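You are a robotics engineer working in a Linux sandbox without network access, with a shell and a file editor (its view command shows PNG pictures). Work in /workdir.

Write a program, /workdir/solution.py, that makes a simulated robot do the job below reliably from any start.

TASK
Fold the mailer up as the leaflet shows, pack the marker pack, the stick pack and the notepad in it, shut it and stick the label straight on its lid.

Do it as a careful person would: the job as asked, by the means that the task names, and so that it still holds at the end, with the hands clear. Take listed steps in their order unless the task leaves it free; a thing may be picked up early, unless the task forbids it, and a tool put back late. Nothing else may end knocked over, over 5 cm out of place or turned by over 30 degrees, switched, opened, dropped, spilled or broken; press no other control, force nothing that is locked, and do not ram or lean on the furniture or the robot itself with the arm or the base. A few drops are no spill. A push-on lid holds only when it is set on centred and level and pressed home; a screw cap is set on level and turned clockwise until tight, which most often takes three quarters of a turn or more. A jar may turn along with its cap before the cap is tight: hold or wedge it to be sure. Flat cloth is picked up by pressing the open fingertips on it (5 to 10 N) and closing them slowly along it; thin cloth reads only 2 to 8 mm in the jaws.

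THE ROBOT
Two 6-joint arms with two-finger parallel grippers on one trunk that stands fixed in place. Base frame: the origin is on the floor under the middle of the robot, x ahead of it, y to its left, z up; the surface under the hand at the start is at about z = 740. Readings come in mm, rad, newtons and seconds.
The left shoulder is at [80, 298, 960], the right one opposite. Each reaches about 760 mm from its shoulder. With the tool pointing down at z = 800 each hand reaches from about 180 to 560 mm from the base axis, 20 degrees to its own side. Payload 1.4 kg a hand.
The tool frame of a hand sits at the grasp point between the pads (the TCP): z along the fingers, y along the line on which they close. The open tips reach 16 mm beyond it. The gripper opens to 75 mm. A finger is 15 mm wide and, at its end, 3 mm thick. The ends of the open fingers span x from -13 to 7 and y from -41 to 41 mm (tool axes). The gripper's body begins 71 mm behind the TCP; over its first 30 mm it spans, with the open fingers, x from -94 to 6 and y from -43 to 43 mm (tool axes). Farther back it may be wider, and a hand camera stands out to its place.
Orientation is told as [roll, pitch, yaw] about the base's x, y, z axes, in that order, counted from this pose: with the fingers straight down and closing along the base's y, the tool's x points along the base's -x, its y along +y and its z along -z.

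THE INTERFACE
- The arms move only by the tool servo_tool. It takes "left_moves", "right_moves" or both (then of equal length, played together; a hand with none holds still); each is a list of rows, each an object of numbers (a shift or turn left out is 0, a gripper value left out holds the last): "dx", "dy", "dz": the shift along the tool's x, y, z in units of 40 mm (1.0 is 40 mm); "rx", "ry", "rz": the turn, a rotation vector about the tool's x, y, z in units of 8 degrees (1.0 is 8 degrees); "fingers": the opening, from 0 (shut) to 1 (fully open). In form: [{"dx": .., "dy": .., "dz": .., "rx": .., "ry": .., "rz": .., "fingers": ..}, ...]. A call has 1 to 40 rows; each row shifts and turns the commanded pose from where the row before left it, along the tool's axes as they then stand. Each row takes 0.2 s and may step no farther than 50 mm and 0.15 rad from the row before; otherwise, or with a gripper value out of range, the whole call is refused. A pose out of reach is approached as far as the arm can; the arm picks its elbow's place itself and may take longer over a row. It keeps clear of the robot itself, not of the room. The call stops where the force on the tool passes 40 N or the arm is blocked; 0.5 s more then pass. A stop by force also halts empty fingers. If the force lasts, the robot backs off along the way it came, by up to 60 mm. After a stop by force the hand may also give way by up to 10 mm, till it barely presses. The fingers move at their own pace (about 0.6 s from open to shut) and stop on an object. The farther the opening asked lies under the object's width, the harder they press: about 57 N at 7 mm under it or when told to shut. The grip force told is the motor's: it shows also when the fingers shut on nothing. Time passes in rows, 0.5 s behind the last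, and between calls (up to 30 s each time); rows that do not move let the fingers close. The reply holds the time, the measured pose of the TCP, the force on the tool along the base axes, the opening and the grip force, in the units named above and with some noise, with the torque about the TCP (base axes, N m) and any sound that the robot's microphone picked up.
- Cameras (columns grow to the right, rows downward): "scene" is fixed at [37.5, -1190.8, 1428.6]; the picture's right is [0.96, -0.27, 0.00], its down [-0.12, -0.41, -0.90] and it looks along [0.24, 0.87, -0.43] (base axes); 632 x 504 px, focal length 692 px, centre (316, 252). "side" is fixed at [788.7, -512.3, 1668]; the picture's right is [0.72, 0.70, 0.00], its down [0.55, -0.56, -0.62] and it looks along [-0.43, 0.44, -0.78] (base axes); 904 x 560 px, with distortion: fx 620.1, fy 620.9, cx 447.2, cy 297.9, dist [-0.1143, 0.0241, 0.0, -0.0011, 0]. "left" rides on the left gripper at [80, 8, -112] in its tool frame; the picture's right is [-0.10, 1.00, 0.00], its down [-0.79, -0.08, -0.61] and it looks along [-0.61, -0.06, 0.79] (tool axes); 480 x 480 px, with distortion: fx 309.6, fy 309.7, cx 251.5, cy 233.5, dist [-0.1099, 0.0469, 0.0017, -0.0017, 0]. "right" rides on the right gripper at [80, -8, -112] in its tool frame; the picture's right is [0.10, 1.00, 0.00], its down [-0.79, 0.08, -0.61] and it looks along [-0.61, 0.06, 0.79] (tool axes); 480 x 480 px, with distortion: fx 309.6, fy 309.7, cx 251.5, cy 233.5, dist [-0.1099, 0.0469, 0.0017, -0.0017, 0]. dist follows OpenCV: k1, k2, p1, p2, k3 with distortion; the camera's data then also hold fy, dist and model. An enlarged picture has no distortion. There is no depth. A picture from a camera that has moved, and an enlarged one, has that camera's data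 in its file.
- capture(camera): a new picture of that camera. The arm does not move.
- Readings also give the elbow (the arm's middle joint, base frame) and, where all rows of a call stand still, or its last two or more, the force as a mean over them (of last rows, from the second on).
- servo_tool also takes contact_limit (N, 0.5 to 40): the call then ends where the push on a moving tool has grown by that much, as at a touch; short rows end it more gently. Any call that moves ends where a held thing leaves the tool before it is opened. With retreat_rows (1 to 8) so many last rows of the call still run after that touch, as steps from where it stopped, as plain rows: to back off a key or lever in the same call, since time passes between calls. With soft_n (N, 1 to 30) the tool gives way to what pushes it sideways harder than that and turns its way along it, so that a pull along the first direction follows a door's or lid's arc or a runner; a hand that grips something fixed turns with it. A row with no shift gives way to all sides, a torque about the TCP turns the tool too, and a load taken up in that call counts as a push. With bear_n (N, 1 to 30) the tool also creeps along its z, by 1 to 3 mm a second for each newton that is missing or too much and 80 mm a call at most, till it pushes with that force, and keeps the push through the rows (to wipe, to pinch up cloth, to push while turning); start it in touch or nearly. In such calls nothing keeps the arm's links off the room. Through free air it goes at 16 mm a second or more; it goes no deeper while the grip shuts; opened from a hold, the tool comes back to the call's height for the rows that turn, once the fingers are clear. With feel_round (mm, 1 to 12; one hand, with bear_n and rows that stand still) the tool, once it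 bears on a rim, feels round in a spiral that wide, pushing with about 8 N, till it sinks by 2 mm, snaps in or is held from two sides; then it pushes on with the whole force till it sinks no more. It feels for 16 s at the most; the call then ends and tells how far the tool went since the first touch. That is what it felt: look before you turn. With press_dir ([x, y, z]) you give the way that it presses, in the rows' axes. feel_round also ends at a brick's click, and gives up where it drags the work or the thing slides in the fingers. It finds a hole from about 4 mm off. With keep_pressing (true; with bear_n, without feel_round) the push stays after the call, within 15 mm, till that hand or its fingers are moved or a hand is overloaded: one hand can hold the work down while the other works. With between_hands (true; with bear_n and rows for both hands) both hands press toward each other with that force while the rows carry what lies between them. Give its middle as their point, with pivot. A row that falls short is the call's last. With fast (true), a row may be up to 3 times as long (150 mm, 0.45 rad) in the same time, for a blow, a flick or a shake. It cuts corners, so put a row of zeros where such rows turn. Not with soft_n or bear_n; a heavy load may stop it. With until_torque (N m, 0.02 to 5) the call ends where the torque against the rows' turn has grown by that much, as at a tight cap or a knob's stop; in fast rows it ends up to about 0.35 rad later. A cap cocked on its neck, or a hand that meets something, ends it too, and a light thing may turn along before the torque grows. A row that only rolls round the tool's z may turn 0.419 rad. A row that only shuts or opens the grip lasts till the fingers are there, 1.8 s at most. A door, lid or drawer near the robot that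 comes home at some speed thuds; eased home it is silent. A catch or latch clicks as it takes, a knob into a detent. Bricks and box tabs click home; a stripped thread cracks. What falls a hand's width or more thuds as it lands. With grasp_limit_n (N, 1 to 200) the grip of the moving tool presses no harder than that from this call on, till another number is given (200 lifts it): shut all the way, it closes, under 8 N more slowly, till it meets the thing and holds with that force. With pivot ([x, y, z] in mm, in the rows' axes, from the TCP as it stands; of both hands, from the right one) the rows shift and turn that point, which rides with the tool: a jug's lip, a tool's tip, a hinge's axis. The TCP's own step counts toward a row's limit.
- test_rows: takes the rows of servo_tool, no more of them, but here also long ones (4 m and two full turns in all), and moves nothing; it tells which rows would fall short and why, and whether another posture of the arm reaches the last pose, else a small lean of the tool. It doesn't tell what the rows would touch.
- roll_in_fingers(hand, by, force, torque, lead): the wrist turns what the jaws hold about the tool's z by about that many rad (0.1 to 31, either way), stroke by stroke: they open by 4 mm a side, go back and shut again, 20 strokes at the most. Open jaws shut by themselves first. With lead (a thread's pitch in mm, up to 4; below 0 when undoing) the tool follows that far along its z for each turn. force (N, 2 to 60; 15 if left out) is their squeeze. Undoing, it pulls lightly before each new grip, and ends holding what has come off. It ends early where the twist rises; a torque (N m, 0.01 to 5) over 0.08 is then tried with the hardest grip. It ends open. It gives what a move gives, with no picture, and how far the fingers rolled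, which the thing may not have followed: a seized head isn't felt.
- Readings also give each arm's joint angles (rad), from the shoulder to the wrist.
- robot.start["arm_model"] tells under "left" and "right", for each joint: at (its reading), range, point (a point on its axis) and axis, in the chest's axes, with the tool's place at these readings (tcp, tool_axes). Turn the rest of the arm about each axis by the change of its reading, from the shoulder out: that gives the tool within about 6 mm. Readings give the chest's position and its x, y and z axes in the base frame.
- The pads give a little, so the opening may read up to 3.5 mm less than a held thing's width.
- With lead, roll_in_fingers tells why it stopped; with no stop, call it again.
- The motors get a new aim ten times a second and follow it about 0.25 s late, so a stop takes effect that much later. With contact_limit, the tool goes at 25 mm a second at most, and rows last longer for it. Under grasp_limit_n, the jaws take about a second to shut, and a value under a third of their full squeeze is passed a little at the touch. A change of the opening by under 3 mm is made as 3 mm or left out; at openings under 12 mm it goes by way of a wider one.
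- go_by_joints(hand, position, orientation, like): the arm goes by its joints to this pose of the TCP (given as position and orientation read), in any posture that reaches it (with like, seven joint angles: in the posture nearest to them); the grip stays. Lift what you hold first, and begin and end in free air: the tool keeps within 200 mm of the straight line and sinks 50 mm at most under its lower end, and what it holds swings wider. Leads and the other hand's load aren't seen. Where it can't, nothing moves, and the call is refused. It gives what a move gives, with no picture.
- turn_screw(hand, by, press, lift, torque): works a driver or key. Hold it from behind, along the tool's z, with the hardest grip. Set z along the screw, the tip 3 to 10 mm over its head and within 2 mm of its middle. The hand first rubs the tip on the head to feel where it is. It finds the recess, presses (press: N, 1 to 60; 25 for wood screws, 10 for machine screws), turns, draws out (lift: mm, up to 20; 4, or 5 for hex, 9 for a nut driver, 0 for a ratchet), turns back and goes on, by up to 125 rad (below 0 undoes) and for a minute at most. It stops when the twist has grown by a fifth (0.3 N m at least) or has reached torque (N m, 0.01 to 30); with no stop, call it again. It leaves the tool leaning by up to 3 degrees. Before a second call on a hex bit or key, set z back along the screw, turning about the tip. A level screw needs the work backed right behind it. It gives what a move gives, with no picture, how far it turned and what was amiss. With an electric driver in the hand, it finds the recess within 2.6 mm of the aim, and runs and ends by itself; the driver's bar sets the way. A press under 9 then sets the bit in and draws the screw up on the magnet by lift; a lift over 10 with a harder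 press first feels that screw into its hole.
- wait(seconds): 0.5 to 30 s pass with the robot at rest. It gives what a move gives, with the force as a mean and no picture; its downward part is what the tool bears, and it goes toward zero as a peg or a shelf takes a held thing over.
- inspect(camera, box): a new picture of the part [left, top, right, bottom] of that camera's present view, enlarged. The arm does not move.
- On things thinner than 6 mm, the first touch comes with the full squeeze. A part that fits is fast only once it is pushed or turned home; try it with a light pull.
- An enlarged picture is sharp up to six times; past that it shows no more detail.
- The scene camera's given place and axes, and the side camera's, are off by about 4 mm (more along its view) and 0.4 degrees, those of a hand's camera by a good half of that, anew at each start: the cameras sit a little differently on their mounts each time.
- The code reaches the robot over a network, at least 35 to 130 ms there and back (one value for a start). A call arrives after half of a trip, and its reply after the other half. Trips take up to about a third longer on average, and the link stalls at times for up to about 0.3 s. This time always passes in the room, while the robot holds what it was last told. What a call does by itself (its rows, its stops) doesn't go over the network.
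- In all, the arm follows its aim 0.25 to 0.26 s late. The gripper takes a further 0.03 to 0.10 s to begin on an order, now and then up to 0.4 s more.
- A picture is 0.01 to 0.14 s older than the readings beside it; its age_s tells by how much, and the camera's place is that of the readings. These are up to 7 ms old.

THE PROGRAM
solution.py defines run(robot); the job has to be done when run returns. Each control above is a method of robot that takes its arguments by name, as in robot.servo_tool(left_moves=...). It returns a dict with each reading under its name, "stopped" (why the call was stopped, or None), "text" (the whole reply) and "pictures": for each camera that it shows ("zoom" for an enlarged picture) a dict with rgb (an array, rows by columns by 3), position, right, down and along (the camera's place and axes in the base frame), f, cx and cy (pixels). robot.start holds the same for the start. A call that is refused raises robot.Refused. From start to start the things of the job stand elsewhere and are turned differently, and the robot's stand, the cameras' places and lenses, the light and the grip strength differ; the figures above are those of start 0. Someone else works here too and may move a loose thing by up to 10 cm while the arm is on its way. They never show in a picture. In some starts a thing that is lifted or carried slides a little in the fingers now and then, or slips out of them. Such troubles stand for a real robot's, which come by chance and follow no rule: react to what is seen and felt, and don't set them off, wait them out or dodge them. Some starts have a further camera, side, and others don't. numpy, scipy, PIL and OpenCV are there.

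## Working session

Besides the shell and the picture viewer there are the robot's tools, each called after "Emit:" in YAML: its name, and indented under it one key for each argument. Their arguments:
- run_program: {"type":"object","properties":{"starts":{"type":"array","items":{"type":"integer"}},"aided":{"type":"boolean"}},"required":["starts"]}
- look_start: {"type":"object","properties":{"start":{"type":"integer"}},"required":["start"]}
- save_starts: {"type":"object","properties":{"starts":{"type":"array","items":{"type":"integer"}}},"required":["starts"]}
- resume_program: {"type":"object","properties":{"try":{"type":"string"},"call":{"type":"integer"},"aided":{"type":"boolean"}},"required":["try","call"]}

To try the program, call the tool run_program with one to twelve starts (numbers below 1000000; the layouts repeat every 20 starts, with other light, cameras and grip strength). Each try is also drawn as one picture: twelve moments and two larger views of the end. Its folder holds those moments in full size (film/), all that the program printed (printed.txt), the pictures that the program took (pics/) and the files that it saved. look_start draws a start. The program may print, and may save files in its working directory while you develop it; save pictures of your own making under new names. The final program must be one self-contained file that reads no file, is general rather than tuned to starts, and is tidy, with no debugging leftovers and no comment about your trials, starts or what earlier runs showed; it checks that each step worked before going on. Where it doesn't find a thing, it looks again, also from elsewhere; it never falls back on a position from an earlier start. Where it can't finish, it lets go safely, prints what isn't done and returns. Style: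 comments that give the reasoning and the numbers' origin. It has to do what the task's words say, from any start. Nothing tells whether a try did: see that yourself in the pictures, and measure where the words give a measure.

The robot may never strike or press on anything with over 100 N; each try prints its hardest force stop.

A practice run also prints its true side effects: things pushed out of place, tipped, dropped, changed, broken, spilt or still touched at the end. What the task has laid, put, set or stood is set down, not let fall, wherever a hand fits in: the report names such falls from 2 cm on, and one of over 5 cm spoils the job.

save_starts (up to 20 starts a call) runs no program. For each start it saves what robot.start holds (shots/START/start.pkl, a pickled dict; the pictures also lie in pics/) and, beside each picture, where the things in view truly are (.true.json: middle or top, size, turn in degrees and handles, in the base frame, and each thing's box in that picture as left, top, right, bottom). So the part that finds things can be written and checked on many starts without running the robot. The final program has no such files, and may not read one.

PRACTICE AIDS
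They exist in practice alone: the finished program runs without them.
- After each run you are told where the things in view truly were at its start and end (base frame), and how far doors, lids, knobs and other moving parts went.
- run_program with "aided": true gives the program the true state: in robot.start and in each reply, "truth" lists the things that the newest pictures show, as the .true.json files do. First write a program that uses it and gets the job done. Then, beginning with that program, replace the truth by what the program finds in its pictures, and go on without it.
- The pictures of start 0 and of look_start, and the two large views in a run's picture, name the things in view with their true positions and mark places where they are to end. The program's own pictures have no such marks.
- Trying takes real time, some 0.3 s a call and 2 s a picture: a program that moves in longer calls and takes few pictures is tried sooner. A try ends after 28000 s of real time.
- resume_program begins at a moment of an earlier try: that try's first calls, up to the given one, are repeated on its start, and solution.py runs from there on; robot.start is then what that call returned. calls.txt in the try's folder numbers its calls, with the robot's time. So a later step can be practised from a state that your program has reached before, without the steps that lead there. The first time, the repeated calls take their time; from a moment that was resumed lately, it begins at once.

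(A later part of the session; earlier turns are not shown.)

```bash
cd /workdir && ls && wc -l src/*.py
```

```text
__pycache__
bound.pkl
c1.py
c2.py
cal.pkl
calib0.py
dump.py
ed.py
exp.py
k1.py
k2.py
k3.py
k4.py
k5.py
k6.py
k7.py
last.sh
lay.py
lays.py
lg.sh
log.txt
mk.sh
mkx.sh
mock.py
mon.log
mon.sh
off.py
old
pics
rect.py
runs
sheet.py
shots
solution.py
src
start0
t1.py
t2.py
t3.py
v
vis.py
   330 src/a_geo.py
   232 src/b_motion.py
   141 src/c_room.py
   256 src/d_eye.py
   395 src/d_find.py
   129 src/dev.py
   185 src/e_paths.py
   269 src/f_work.py
   176 src/g_pack.py
   228 src/h_tray.py
   122 src/i_lid.py
   224 src/j_label.py
    46 src/k_main.py
  2733 total
```

```bash
cd /workdir && cat lg.sh && cat mk.sh mkx.sh && ls runs | tail -20
```

```text
#!/bin/bash
# lg.sh RUN START [from-regex] [to-regex]; collapses repeats. env W width, T lines
cd /workdir; d=runs/$(printf %03d $((10#$1)))_start$2
python3 - "$d" "${3:-.}" "${4:-NEVER}" <<'P' | cut -c1-${W:-170} | head -${T:-45}
import sys,re
L=open(sys.argv[1]+'/log.txt').read().split('\n'); on=False; seen={}
for l in L:
    on=on or re.search(sys.argv[2],l)
    if not on or l.startswith("  .") and not __import__("os").environ.get("V"): continue
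    if l.startswith('=='): seen={}
    if l.startswith('  #') and ('SHORT' in l or 'STOP' in l or not VERB if (VERB:=bool(__import__('os').environ.get('V'))) or 1 else 0):
        k=re.sub(r'[-\d.]+','',l)[:24]; seen[k]=seen.get(k,0)+1
        if seen[k]>2 and not VERB: continue
    print(l.replace('the arm ','').replace('; the commanded pose is no','').replace('stopped in ','').replace('<attempt<achieve',''))
    if re.search(sys.argv[3],l): break
P
#!/bin/bash
cat "$@" > /workdir/solution.py && python3 -m py_compile /workdir/solution.py && echo built
#!/bin/bash
cd /workdir; ./mk.sh src/[a-c]_*.py src/d_eye.py src/d_find.py $(ls src/[e-k]_*.py) src/dev.py ${1:-exp.py}
096_start33
096_start34
096_start36
096_start37
097_start37
098_start37
099_start37
100_start37
101_start21
101_start22
101_start23
101_start24
101_start26
101_start29
101_start30
101_start32
101_start34
101_start36
101_start37
101_start38
```

```bash
cd /workdir && cat src/g_pack.py src/k_main.py
```

```text
# ------------------------------------------------------------------ the packs

# Each pack's place in the tray: y of its middle, height of its foot, and the tool's lean away from
# the lid. The notepad lies on the other two and ends 20 mm under the lid.
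STOWAGE = {'marker pack': (32, 3, 19), 'stick pack': (-21, 3, 3), 'notepad': (2, 24, 13)}
GRIP_DEPTH = 12        # of the fingertips under a pack's top


class Packer(Mover):
    def grips(self, side, thing):
        """Aims that take a pack across its width, as far as the hand has room for them. The jaws open as
        wide as they can with their tips 8 mm from the neighbours."""
        tips = lambda gap: np.array([thing.at(x, y * gap / 2) for x in (-12, 0, 12) for y in (-1, 1)])
        gaps = [gap for gap in np.linspace(75, thing.size[1] + 16, 4) if all(own.flat_gap(tips(gap)).min() > 8 for own in self.room.things.values())]
        grips = [Aim(thing.at(0, 0, thing.size[2] - GRIP_DEPTH), thing.axes @ turn(Z, yaw) @ turn(Y, pitch) @ DOWN, gap)
                 for gap in gaps[:1] for pitch in (0, 20, -20, 35, -35) for yaw in (0, 180)]
        return [grip for grip in grips if self.room.clearance(side, [grip, grip.but(70 * Z)], [self.box], floor=5) > 5]

    def best_carry(self, side, name, places):
        """The grip and the place to let go with the most room, or None where no grip has any.
        places(thing, grip) gives the choices for the latter."""
        room, thing = self.room, self.room.things[name]
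        with room.without(name):
            plans = [[grip, place, place.but(90 * Z)] for grip in self.grips(side, thing) for place in places(thing, grip)]
            plan, gap = room.best(side, plans, [self.box], enough=20) if plans else (None, -np.inf)
        return plan[:2] if gap > -15 else None

    def shift_for(self, side, thing):
        """The shortest shift over free table after which the jaws can get at a pack, even if it goes
        20 mm less far or 10 mm farther; None if there is none."""
        free = np.min([self.free_map(), self.apart_from(pose_of(self.box)[None]), self.room.green], axis=0)
        inward, now = unit(vec(400 - thing.x, -330 * SIGN[side] - thing.y, 0)), on_map(free, thing.rim).min()
        slid = lambda shift: thing.moved(dict(x=shift[0], y=shift[1]))
        for far, angle in itertools.product((50, 80, 110, 140), sorted(range(-180, 180, 20), key=abs)):
            way = turn(Z, angle) @ inward
            if (all(on_map(free, thing.rim + own * way).min() >= min(15, now - 5 + own / 5) for own in range(10, far + 11, 10))
                    and all(self.grips(side, slid(own * way)) for own in (far - 20, far + 10))):
                return far * way
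        return None

    def nudge(self, side, name):
        """Slides a pack that the jaws cannot get at, with the fingertips on its top."""
        room, thing = self.room, self.room.things[name]
        with room.without(name):
            top, shift = thing.at(0, 0, thing.size[2]), self.shift_for(side, thing)
            if shift is None:
                raise Unfinished(f'the {name} is hemmed in')
            (start, end), _ = self.fingertip(side, [[top, top + shift]], push=-5 * Z, leans=(20, 38, 52))
        self.reach(side, start.but(35 * Z))
        floor = self.rig.touch(side, start.but(15 * Z), 28)
        if floor:
            self.rig.go(side, floor.but(push=-5 * Z), end.but(floor.at - start.at, push=-5 * Z + 2 * unit(shift)), step=15)
            room.things[name] = thing.moved(dict(x=shift[0], y=shift[1]))
        self.rig.go(side, self.rig.arms[side].here().but(40 * Z, gap=0), step=15)

    def apart_from(self, poses):
        """How far each cell is from the mailer at any of these poses."""
        mask = np.ones(MAP.shape[:2], np.uint8)
        for pose in poses:
            for hull in Mailer(*pose, self.box.folds).hulls():
                cv2.fillConvexPoly(mask, cv2.convexHull(np.int32((hull[:, 1::-1] - MAP[0, 0, 1::-1]) / CELL + 0.5)), 0)
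        return CELL * ndimage.distance_transform_edt(mask)

    def over_pack(self, side, name, places):
        """Brings the hand over a pack, till that is seen to lie where the hand is about to go. Gives the
        grip and the place."""
        for _ in range(7):
            thing, plan = self.room.things[name], self.best_carry(side, name, places)
            if not plan:
                self.nudge(side, name)
                self.eyes.find_pack(name, side)
                continue
            self.reach(side, plan[0].but(70 * Z))
            seen = self.eyes.find_pack(name, side, from_here=True)
            if np.linalg.norm(seen.at(0, 0) - thing.at(0, 0)) < 25 and abs(wrap(2 * (seen.yaw - thing.yaw))) < 30:
                plan = self.best_carry(side, name, places)
                if plan:
                    return plan
        raise Unfinished(f'could not get at the {name}')

    def hand_for(self, name):
        return 'left' if self.room.things[name].y > -60 else 'right'

    def carry(self, name, places):
        """Takes a pack and sets it down at one of the places. Tells whether it got there."""
        rig, room = self.rig, self.room
        side = self.hand_for(name)
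        arm, (grip, place) = rig.arms[side], self.over_pack(side, name, places)
        self.reach(side, grip.but(35 * Z))
        thing = room.things.pop(name)
        _, width, height = thing.size
        # Far from the blank the hand's height is known to 10 mm only, so the tips feel for the table.
        floor = rig.touch(side, grip.but(4 * Z), 24)
        if floor and floor.at[2] > TABLE + height - 4:      # a finger stands on a pack
            rig.go(side, grip.but(70 * Z), step=20)
            room.things[name] = thing
            return False
        taken = (floor or grip.but(-12 * Z)).but((height - GRIP_DEPTH - 2) * Z)
        rig.go(side, taken, step=10)
        rig.go(side, taken.but(gap=-10), grasp_limit_n=12)       # light cartons: no harder than this
        rig.wait(1)
        still_held = lambda: abs(arm.gap - width) < 6
        lattice = [thing.at(x, y, height / 2) for x in np.linspace(-1, 1, 7) * (thing.size[0] / 2 - 8) for y in (10 - width / 2, width / 2 - 10)]
        arm.load = np.c_[(lattice - grip.tcp) @ grip.rot, np.full(14, 14)]
        shut = lambda aim, rise=0: aim.but(rise * Z, gap=-10)
        held = (still_held() and rig.go(side, shut(taken, 35), step=15, carrying=True) and still_held()
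                and room.travel(side, shut(place, 90 if place.box else 35), carrying=True, step=25) and still_held())
        if held:
            rig.go(side, shut(place, 16), step=15, carrying=True)
            rig.touch(side, shut(place, 10), 20, 5)
        arm.load, room.things[name], aim = arm.load[:0], thing, arm.aim.but(gap=min(75, max(arm.gap, width) + 7))
        rig.go(side, aim, grasp_limit_n=200)
        rig.go(side, aim.but(-80 * aim.rot[:, 2]), step=20)
        return held

    def set_aside(self, name, apart):
        """Sets a pack down on free table, if it lies where the map `apart` is below 0."""
        room = self.room
        for _ in range(3):
            thing = room.things[name]
            if on_map(apart, thing.rim).min() >= 0:
                return
            with room.without(name):
                free = np.min([apart - 12, self.free_map() - 35, room.green - 10], axis=0)
            spots = [Block(x, y, yaw, thing.size) for x in range(230, 600, 20) for y in range(150, 620, 20) for yaw in range(0, 180, 30)]
            spot = min(spots, key=lambda own: 10 * max(0, -on_map(free, own.rim).min()) + np.hypot(own.x - 380, own.y - 400) / 2
                       + np.hypot(own.x - thing.x, own.y - thing.y) / 4 + abs(wrap(2 * (own.yaw - thing.yaw))) / 6)
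            if self.carry(name, lambda thing, grip: [Aim(spot.at(*thing.local(grip.at)), spot.axes @ turn(Z, yaw) @ thing.axes.T @ grip.rot, grip.gap)
                                                     for yaw in (0, 180)]):
                room.things[name] = spot
            self.eyes.find_pack(name, self.hand_for(name))

    def lay_out(self):
        """Brings the blank to where it is folded, its lid pointing away from the robot. The packs have to
        keep off its way there, and farther off that place."""
        with self.room.without(*PACKS):
            goal = self.place_for(tray_paths, most=120)
            poses = np.vstack([pose_of(self.box), self.route(goal)])
        way = poses[np.linalg.norm((poses - poses[0]) * (1, 1, 3), axis=1) > 10]
        for name in sorted(PACKS, key=lambda name: self.room.things[name].x):
            self.set_aside(name, np.minimum(self.apart_from(np.vstack([way, poses[-1]])) - 15, self.apart_from(poses[-1:]) - 55))
        self.look()
        self.drag_to(goal)

    def clear_around(self, name):
        """Sets the neighbours of a pack aside, if it can be neither gripped nor nudged."""
        room, side, thing = self.room, self.hand_for(name), self.room.things[name]
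        with room.without(name):
            if self.grips(side, thing) or self.shift_for(side, thing) is not None:
                return
            others = [other for other in PACKS if other in room.things]
        for other in others:
            self.set_aside(other, np.minimum(self.apart_from(pose_of(self.box)[None]) - 55, thing.flat_gap(MAP) - 130))

    def pack(self, name):
        y, z, lean = STOWAGE[name]

        def places(thing, grip):
            box, (length, width, height) = self.box, thing.size
            return [Aim(box.at(0, y, z + height - GRIP_DEPTH + abs(sin(lean)) * width / 2), box.axes @ turn(X, lean) @ turn(Z, yaw) @ thing.axes.T @ grip.rot,
                        width + 7, box=box) for yaw in (0, 180)]

        def attempt(failed):
            self.clear_around(name)
            carried = self.carry(name, places)
            self.look()
            if self.eyes.in_tray(name, z):
                del self.room.things[name]
            elif not self.eyes.seek_pack(name, 'left'):
                if not carried:
                    raise Unfinished(f'the {name} is out of sight')
                del self.room.things[name]      # it was let go in the tray and lies nowhere else

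        self.achieve(f'pack the {name}', lambda: name not in self.room.things, attempt)


# -------------------------------------------------------------- the whole job

def job(*team):
    """The steps in the leaflet's order. Each of them can be taken up again from where it broke off."""
    folder, packer, closer, shutter, labeller = (kind(*team) for kind in (Folder, Packer, Closer, Shutter, Labeller))
    step = functools.partial
    return {
        'find the things': team[2].survey,
        'lay the blank out': packer.lay_out,
        'raise the front wall': folder.front_wall,
        **{f'turn the {side} front ear in': step(folder.front_ear, sign) for sign, side in HAND.items()},
        **{f'turn the {side} back ear in': step(folder.back_ear, sign) for sign, side in HAND.items()},
        **{f'lift the {side} side flap': step(folder.side_flap, sign) for sign, side in HAND.items()},
        'raise the back wall and roll the side walls in': folder.walls,
        **{f'pack the {name}': step(packer.pack, name) for name in PACKS},
        **{f'fold the {side} wing': step(closer.wing, sign) for sign, side in HAND.items()},
        'shut the lid': lambda: shutter.tuck_in(labeller.needs(shutter.best_place)),
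        'lay the label on the lid': labeller.stick,
        'press the label down': labeller.smooth,
        'check the mailer': labeller.check}


def see_through(step, worker, tries=3):
    """Where a step breaks off, the hands let go, the mailer is measured anew, and the step is taken up again."""
    for failed in range(tries):
        try:
            if failed and worker.box:
                worker.look({name: angle for name, angle in worker.box.folds.items() if angle % 90})
            step()
            return True
        except (Unfinished, worker.rig.robot.Refused) as why:
            print('Broke off:', why)
            worker.stand_clear()
    return False


def run(robot):
    rig = Rig(robot)
    room = Room(rig)
    team = rig, room, Eyes(rig, room)
    worker, steps = Worker(*team), job(*team)
    left = list(itertools.dropwhile(lambda name: see_through(steps[name], worker), steps))
    worker.stand_clear()
    print('Not done: ' + '; '.join(left) if left else 'The mailer is folded, packed, shut and labelled.')
```

```bash
cd /workdir && cat src/f_work.py
```

```text
# ------------------------------------------------ what the hands do again and again

class Worker:
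    def __init__(self, rig, room, eyes):
        self.rig, self.room, self.eyes = rig, room, eyes
        self.holding = room.holding

    @property
    def box(self):
        return self.room.box

    def look(self, expected=None):
        """Measures the mailer's place anew, and those folds that may have changed."""
        self.eyes.track(expected or {})

    def achieve(self, what, done, attempt, tries=4):
        """Repeats an attempt, which is told how many have failed, till it has worked."""
        for failed in range(tries):
            if done():
                return
            attempt(failed)
        if not done():
            raise Unfinished(f'could not {what}')

    def press(self, aims, force):
        """Brings fingertips that stand over the card down on it with this force. The height is
        known to about 5 mm and an arm gives 1 mm for 2.5 N, so that goes in steps."""
        self.rig.move({side: aim.but(-3 * Z) for side, aim in aims.items()}, step=15)
        for _ in range(2):
            self.rig.move({side: aim.but(push=-force * Z) for side, aim in aims.items()}, step=15)
            aims = {side: aim.but(np.clip((self.rig.arms[side].force[2] - force) / 2.5, -4, 4) * Z)
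                    for side, aim in aims.items()}
        self.holding |= {side: aim.but(push=-force * Z) for side, aim in aims.items()}

    def bear(self, side, aim, force, tries=6):
        """Goes on down from an aim, 2 mm at most a step, till the hand bears with this force."""
        arm = self.rig.arms[side]
        for share in np.minimum(1, -aim.push[2] / force + np.arange(1, tries + 1) / 3):
            aim = aim.but(np.clip((arm.force[2] + aim.push[2]) / 4, -2, 2) * Z, push=-share * force * Z)
            self.rig.go(side, aim, step=6)
        return aim

    def reach(self, side, aim, **options):
        """Takes a hand to where its work begins, and the other one, if idle, out of the way."""
        if self.room.clearance(side, [aim], touching=0) < -12 and self.rig.arms[side].reaches([aim]):
            raise Unfinished(f'the {side} hand has no room')
        if not self.room.travel(side, aim, apart=120, **options):
            raise Unfinished(f'the {side} hand was held up')

    def fingertip(self, side, tracks, work=(), push=-20 * Z, leans=(20, 38)):
        """Aims for the shut fingers along one of these lists of points, the earlier the better, leaning
        away from the aims `work` of the other hand; and the room that they have."""
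        other = self.rig.arms[OTHER[side]].sweep(work)

        def aims(index, lean, way, camera):
            return [Aim(point, turn(vec(sin(way), -cos(way), 0), lean) @ turn(Z, camera) @ DOWN) for point in tracks[index]]

        @functools.cache
        def room(choice):
            return self.room.clearance(side, [aim.but(push=push) for aim in aims(*choice)], [self.box], other)

        def worth(choice):      # 25 mm are room enough; an upright hand presses more steadily
            return min(room(choice), 25) - abs(choice[1]) / 10 - 6 * choice[0]

        ways = [(0, 0), *itertools.product(leans, range(0, 360, 45))]
        choice = max(((index, *way, camera) for index in range(len(tracks)) for way in ways for camera in range(-90, 91, 45)), key=worth)
        for _ in range(2):
            index, lean, way, camera = choice
            choice = max(((index, lean + a, way + b, camera + c) for a in (0, -6, 6) for b in (0, -16, 16) for c in (0, -16, 16)), key=worth)
        return aims(*choice), room(choice)

    def hold(self, side, spots, work, force=24, brace=0 * Z):
        """Presses the flat card on the table, where the hand has room to push sideways by `brace` too."""
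        (aim,), _ = self.fingertip(side, [[self.box.at(*spot, CARD)] for spot in spots], work, brace - force * Z)
        self.reach(side, aim.but(25 * Z))
        self.press({side: aim}, force)

    def let_go(self, *sides):
        aims = {side: self.holding.pop(side).but(push=0 * Z) for side in sides}
        if aims:
            self.rig.move({side: [aim.but(4 * Z), aim.but(30 * Z)] for side, aim in aims.items()}, step=20)

    def pinch(self, side, aim, gap, force=30, by=45):
        """Takes a standing panel between the jaws and tells if it is there: card reads 2 to 3 mm."""
        self.reach(side, aim.but(-by * aim.rot[:, 2], gap=gap))
        self.rig.go(side, aim.but(gap=gap), step=20)
        self.rig.go(side, aim, grasp_limit_n=force)
        self.rig.wait(1)
        self.holding[side] = aim
        return self.rig.arms[side].gap > 1

    def withdraw(self, side, gap=30, by=45):
        """Takes the push off and opens the jaws, so that they take nothing along, and draws them out."""
        aim = self.rig.arms[side].aim.but(push=0 * Z)
        self.holding.pop(side, None)
        self.rig.go(side, aim, aim.but(gap=gap), grasp_limit_n=200)
        self.rig.go(side, aim.but(-by * aim.rot[:, 2], gap=gap), step=20)

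    def stand_clear(self):
        """Lets go of everything, and takes both hands out to their sides."""
        for side in list(self.holding):
            self.withdraw(side, max(26, self.rig.arms[side].aim.gap))
        for side in [*OTHER, 'left']:       # the right one may have stood in the left one's way
            if np.linalg.norm(self.rig.arms[side].here().at - self.room.park(side).at) > 30:
                self.room.travel(side, self.room.park(side), apart=0)


# ------------------------------------------------------------ sliding the mailer


def footprint(box):
    """Points around each panel, as seen from above."""
    return np.vstack([hull + share * (np.roll(hull, 1, 0) - hull) for hull in box.hulls() for share in (0, 0.25, 0.5, 0.75)])


def pose_of(box):
    return vec(box.x, box.y, box.yaw)


class Mover(Worker):
    best_place = vec(385, 15, -90)      # the middle of where both arms reach all the work

    def free_map(self):
        """How far each cell is from clutter, the robot's column and the things."""
        column = np.linalg.norm(MAP[..., :2], axis=-1) - 90
        return np.min([self.room.clutter, column] + [thing.flat_gap(MAP) for thing in self.room.things.values()], axis=0)

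    def tracks(self, poses):
        """Where the mailer's footprint lies at each of these poses."""
        x, y, _ = self.box.local(footprint(self.box)).T
        c, s = cos(poses[:, 2:]), sin(poses[:, 2:])
        return np.stack([poses[:, :1] + c * x - s * y, poses[:, 1:2] + s * x + c * y], -1)

    def place_for(self, paths, most=800):
        """The place near to the best one where the mailer lies free, its base on the table, and the
        hands have 12 mm of room for paths(box). All is reckoned as a cost in mm of distance, and lack
        of room costs `most` at worst. No fingertip finds a footing where the table ends just
        before the front wall's edge."""
        room, free = self.room, self.free_map()
        poses = self.best_place + np.array(list(itertools.product(range(-75, 46, 10), range(-75, 241, 15), range(-35, 29, 7))))
        cost = np.linalg.norm((poses - self.best_place) * (2, 1, 5), axis=1) + 0.6 * np.maximum(35 - on_map(free, self.tracks(poses)).min(1), 0) ** 2
        cost += 20 * np.maximum(room.edge + 80 + 100 * abs(cos(poses[:, 2])) - poses[:, 0], 0)
        if self.box.folds['front'] < 30:
            cost += 100 * (abs(poses[:, 0] - 129 - room.edge - 5) < 20)
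        best = cost.min() + most, cost.argmin()
        for index in np.argsort(cost):
            if cost[index] < best[0]:
                gap = self.room_for(paths, Mailer(*poses[index], self.box.folds), 12 - np.sqrt((best[0] - cost[index]) / 2))
                best = min(best, (cost[index] + 2 * max(12 - gap, 0) ** 2, index))
        return Mailer(*poses[best[1]], self.box.folds)

    def room_for(self, paths, box, floor=0):
        """The hands' least room on paths(box); the count ends early once it is under the floor."""
        least = np.inf
        for side, aims in paths(box).items():
            if least > floor:
                least = min(least, self.room.clearance(side, aims, floor=floor))
        return least

    def route(self, goal):
        """Poses from the mailer's present one to the goal: by way of one of many chance places for
        turning, either way round, whichever keeps clear and on the table and is short."""
        chance, free, start = np.random.default_rng(0), self.free_map(), pose_of(self.box)
        shares, found = np.linspace(0, 1, 13)[:, None], []
        for spread in [0] + [70] * 400:
            end = vec(goal.x, goal.y, start[2] + wrap(goal.yaw - start[2]))
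            end[2] -= 360 * np.sign(end[2] - start[2]) * (spread > 0 and chance.random() < 0.25)
            first, second = (start + share * (end - start) + chance.normal(0, spread, 3) * (1, 1, 0.2) for share in (1 / 3, 2 / 3))
            poses = np.vstack([a + shares[1:] * (b - a) for a, b in ((start, first), (first, second), (second, end))])
            tracks = self.tracks(np.vstack([start, poses]))
            middle = tracks.mean(1)
            crowding = np.maximum(25 - on_map(free, tracks).min(1), 0) + np.maximum(0, [self.room.edge + 110 - middle[:, 0], middle[:, 0] - 540]).sum(0)
            found.append((np.linalg.norm(np.diff(tracks, axis=0), axis=2).mean(1).sum() + 10 * crowding.max() + 2 * crowding.sum(), poses))
        return min(found, key=lambda own: own[0])[1]

    def grip_for(self, poses, force=10):
        """Paths for a fingertip of each hand, on card that lies flat on the table all the way and
        well apart, so that they steer the mailer's turn."""
        box, room = self.box, self.room
        grid = np.array(list(itertools.product(range(-220, 221, 22), range(-110, 300, 22))), float)
        flat = [PANELS[name][3] for name, (rot, shift) in box.frames().items() if rot[2, 2] > 0.998 and box.local(shift)[2] < 8]
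        around = [grid + step for step in vec((18, 18), (18, -18), (-18, 18), (-18, -18))]
        spots = grid[np.all([np.any([outline_distance(own, outline) == 0 for outline in flat], 0) for own in around], 0)]
        tracks = np.array([[Mailer(*pose).at(*spot, CARD) for pose in poses] for spot in spots])
        tracks = tracks[tracks[..., 0].min(1) > room.edge + 25]
        apart = (tracks[:, None, :, 1] - tracks[None, :, :, 1]).min(2)
        ease = lambda y: -np.maximum(np.linalg.norm(tracks[..., :2] - (60, y), axis=2).max(1) - 400, 0) - abs(tracks[..., 0] - 380).max(1) / 4
        worth = np.minimum(apart, 240) + ease(300)[:, None] + ease(-300)[None]
        boxes = [Mailer(*pose, box.folds) for pose in poses]
        for rank in np.argsort(-worth, axis=None)[:240:4]:
            for pitch, lean, swing in ((12, 0, 0), (0, 0, 60), (0, 18, 0), (25, 22, 0)):
                paths = {side: [Aim(at, turn(X, lean * SIGN[side]) @ turn(Y, -pitch) @ turn(Z, swing * SIGN[side]) @ DOWN, box=own,
                                    push=-force * Z + 0.3 * force * way / max(np.linalg.norm(way), 1))
                                for at, way, own in zip(tracks[index], np.diff(tracks[index], axis=0, prepend=tracks[index, :1]), boxes)]
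                         for side, index in zip(('left', 'right'), np.unravel_index(rank, worth.shape))}
                if all(room.clearance(side, [path[i]], other=self.rig.arms[OTHER[side]].sweep([paths[OTHER[side]][i]])) > 8
                       for i in (0, -1, len(poses) // 2) for side, path in paths.items()):
                    return paths
        return None

    def stroke(self, paths):
        """Slides the mailer under the fingertips. The soft wrists trail, so at the end they are sent
        on by what they read to be short."""
        rig, firsts = self.rig, {side: path[0].but(push=0 * Z) for side, path in paths.items()}
        for side, aim in firsts.items():
            if not self.room.travel(side, aim.but(25 * Z)):
                raise Unfinished(f'the {side} hand was held up')
        self.press(firsts, -paths['left'][0].push[2])
        ends = {side: rig.arms[side].here().at + path[-1].at - path[0].at for side, path in paths.items()}
        going = rig.move({side: [aim.but(self.holding[side].at - path[0].at) for aim in path[1:]] for side, path in paths.items()}, step=20)
        for _ in range(2 * going):
            rig.move({side: rig.arms[side].aim.but(np.clip(end - rig.arms[side].here().at, -15, 15) * (1, 1, 0))
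                      for side, end in ends.items()}, step=10)
        self.holding |= {side: rig.arms[side].here().but(gap=0) for side in paths}
        self.let_go(*paths)

    def lies_at(self, goal, within):
        return np.hypot(goal.x - self.box.x, goal.y - self.box.y) < within and abs(wrap(goal.yaw - self.box.yaw)) < 0.3 * within

    def drag_to(self, goal, within=10):
        """The fingertips slip as well, so the mailer follows them only part of the way."""
        share, weights = 0.75, vec(1, 1, 3)     # a degree counts as 3 mm
        for _ in range(12):
            if self.lies_at(goal, within):
                return
            start = pose_of(self.box)
            changes = np.vstack([0 * start, self.route(goal) - start])
            length = np.linalg.norm(np.diff(changes, axis=0) * weights, axis=1).cumsum()
            for most in (150, 90, 50):
                part = changes[np.linspace(0, min(np.searchsorted(length, most) + 1, len(length)), 7).round().astype(int)]
                paths = self.grip_for(start + part / share)
                if paths:
                    self.stroke(paths)
                    break
            else:
                return
            self.room.box = self.box.moved(dict(zip(POSE, part[-1])))
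            self.look()
            meant, gone = part[-1] * weights, (pose_of(self.box) - start) * weights
            gone[2] = wrap(gone[2] / 3) * 3
            share = np.clip(share * (1 + gone @ meant / (meant @ meant)) / 2, 0.5, 1)

    def lead_to(self, goal, within):
        """Once the front wall stands, one hand leads the mailer by it, borne up a little so that it slides easily.
        It goes as much of the way as it has room for, and then takes a new grip."""
        for _ in range(6):
            if self.lies_at(goal, within):
                return
            boxes = [Mailer(*pose, self.box.folds) for pose in np.vstack([pose_of(self.box), self.route(goal)])[::4]]
            for count in (10, 7, 4, 2):
                ways = {side: self.room.best(side, list(zip(*[wall_grips(box, side) for box in boxes[:count]])), enough=8) for side in OTHER}
                side = max(ways, key=lambda side: ways[side][1])
                if ways[side][1] > 0:
                    break
            path = [aim.but(gap=-10) for aim in ways[side][0]]
            if self.pinch(side, path[0], 26, 40):
                self.room.make_way(side, path, 60)
                self.rig.go(side, *[aim.but(3 * Z) for aim in path], path[-1], step=12, degrees=3)
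                self.room.box = boxes[count - 1]
            self.withdraw(side, 26)
            self.look()

    def make_room(self, paths):
        """Slides the mailer to a better place if the hands lack reach or room for paths(box)."""
        for within in (10, 6):
            if self.room_for(paths, self.box) < 2:
                (self.lead_to if self.box.folds['front'] > 70 else self.drag_to)(self.place_for(paths), within)
```

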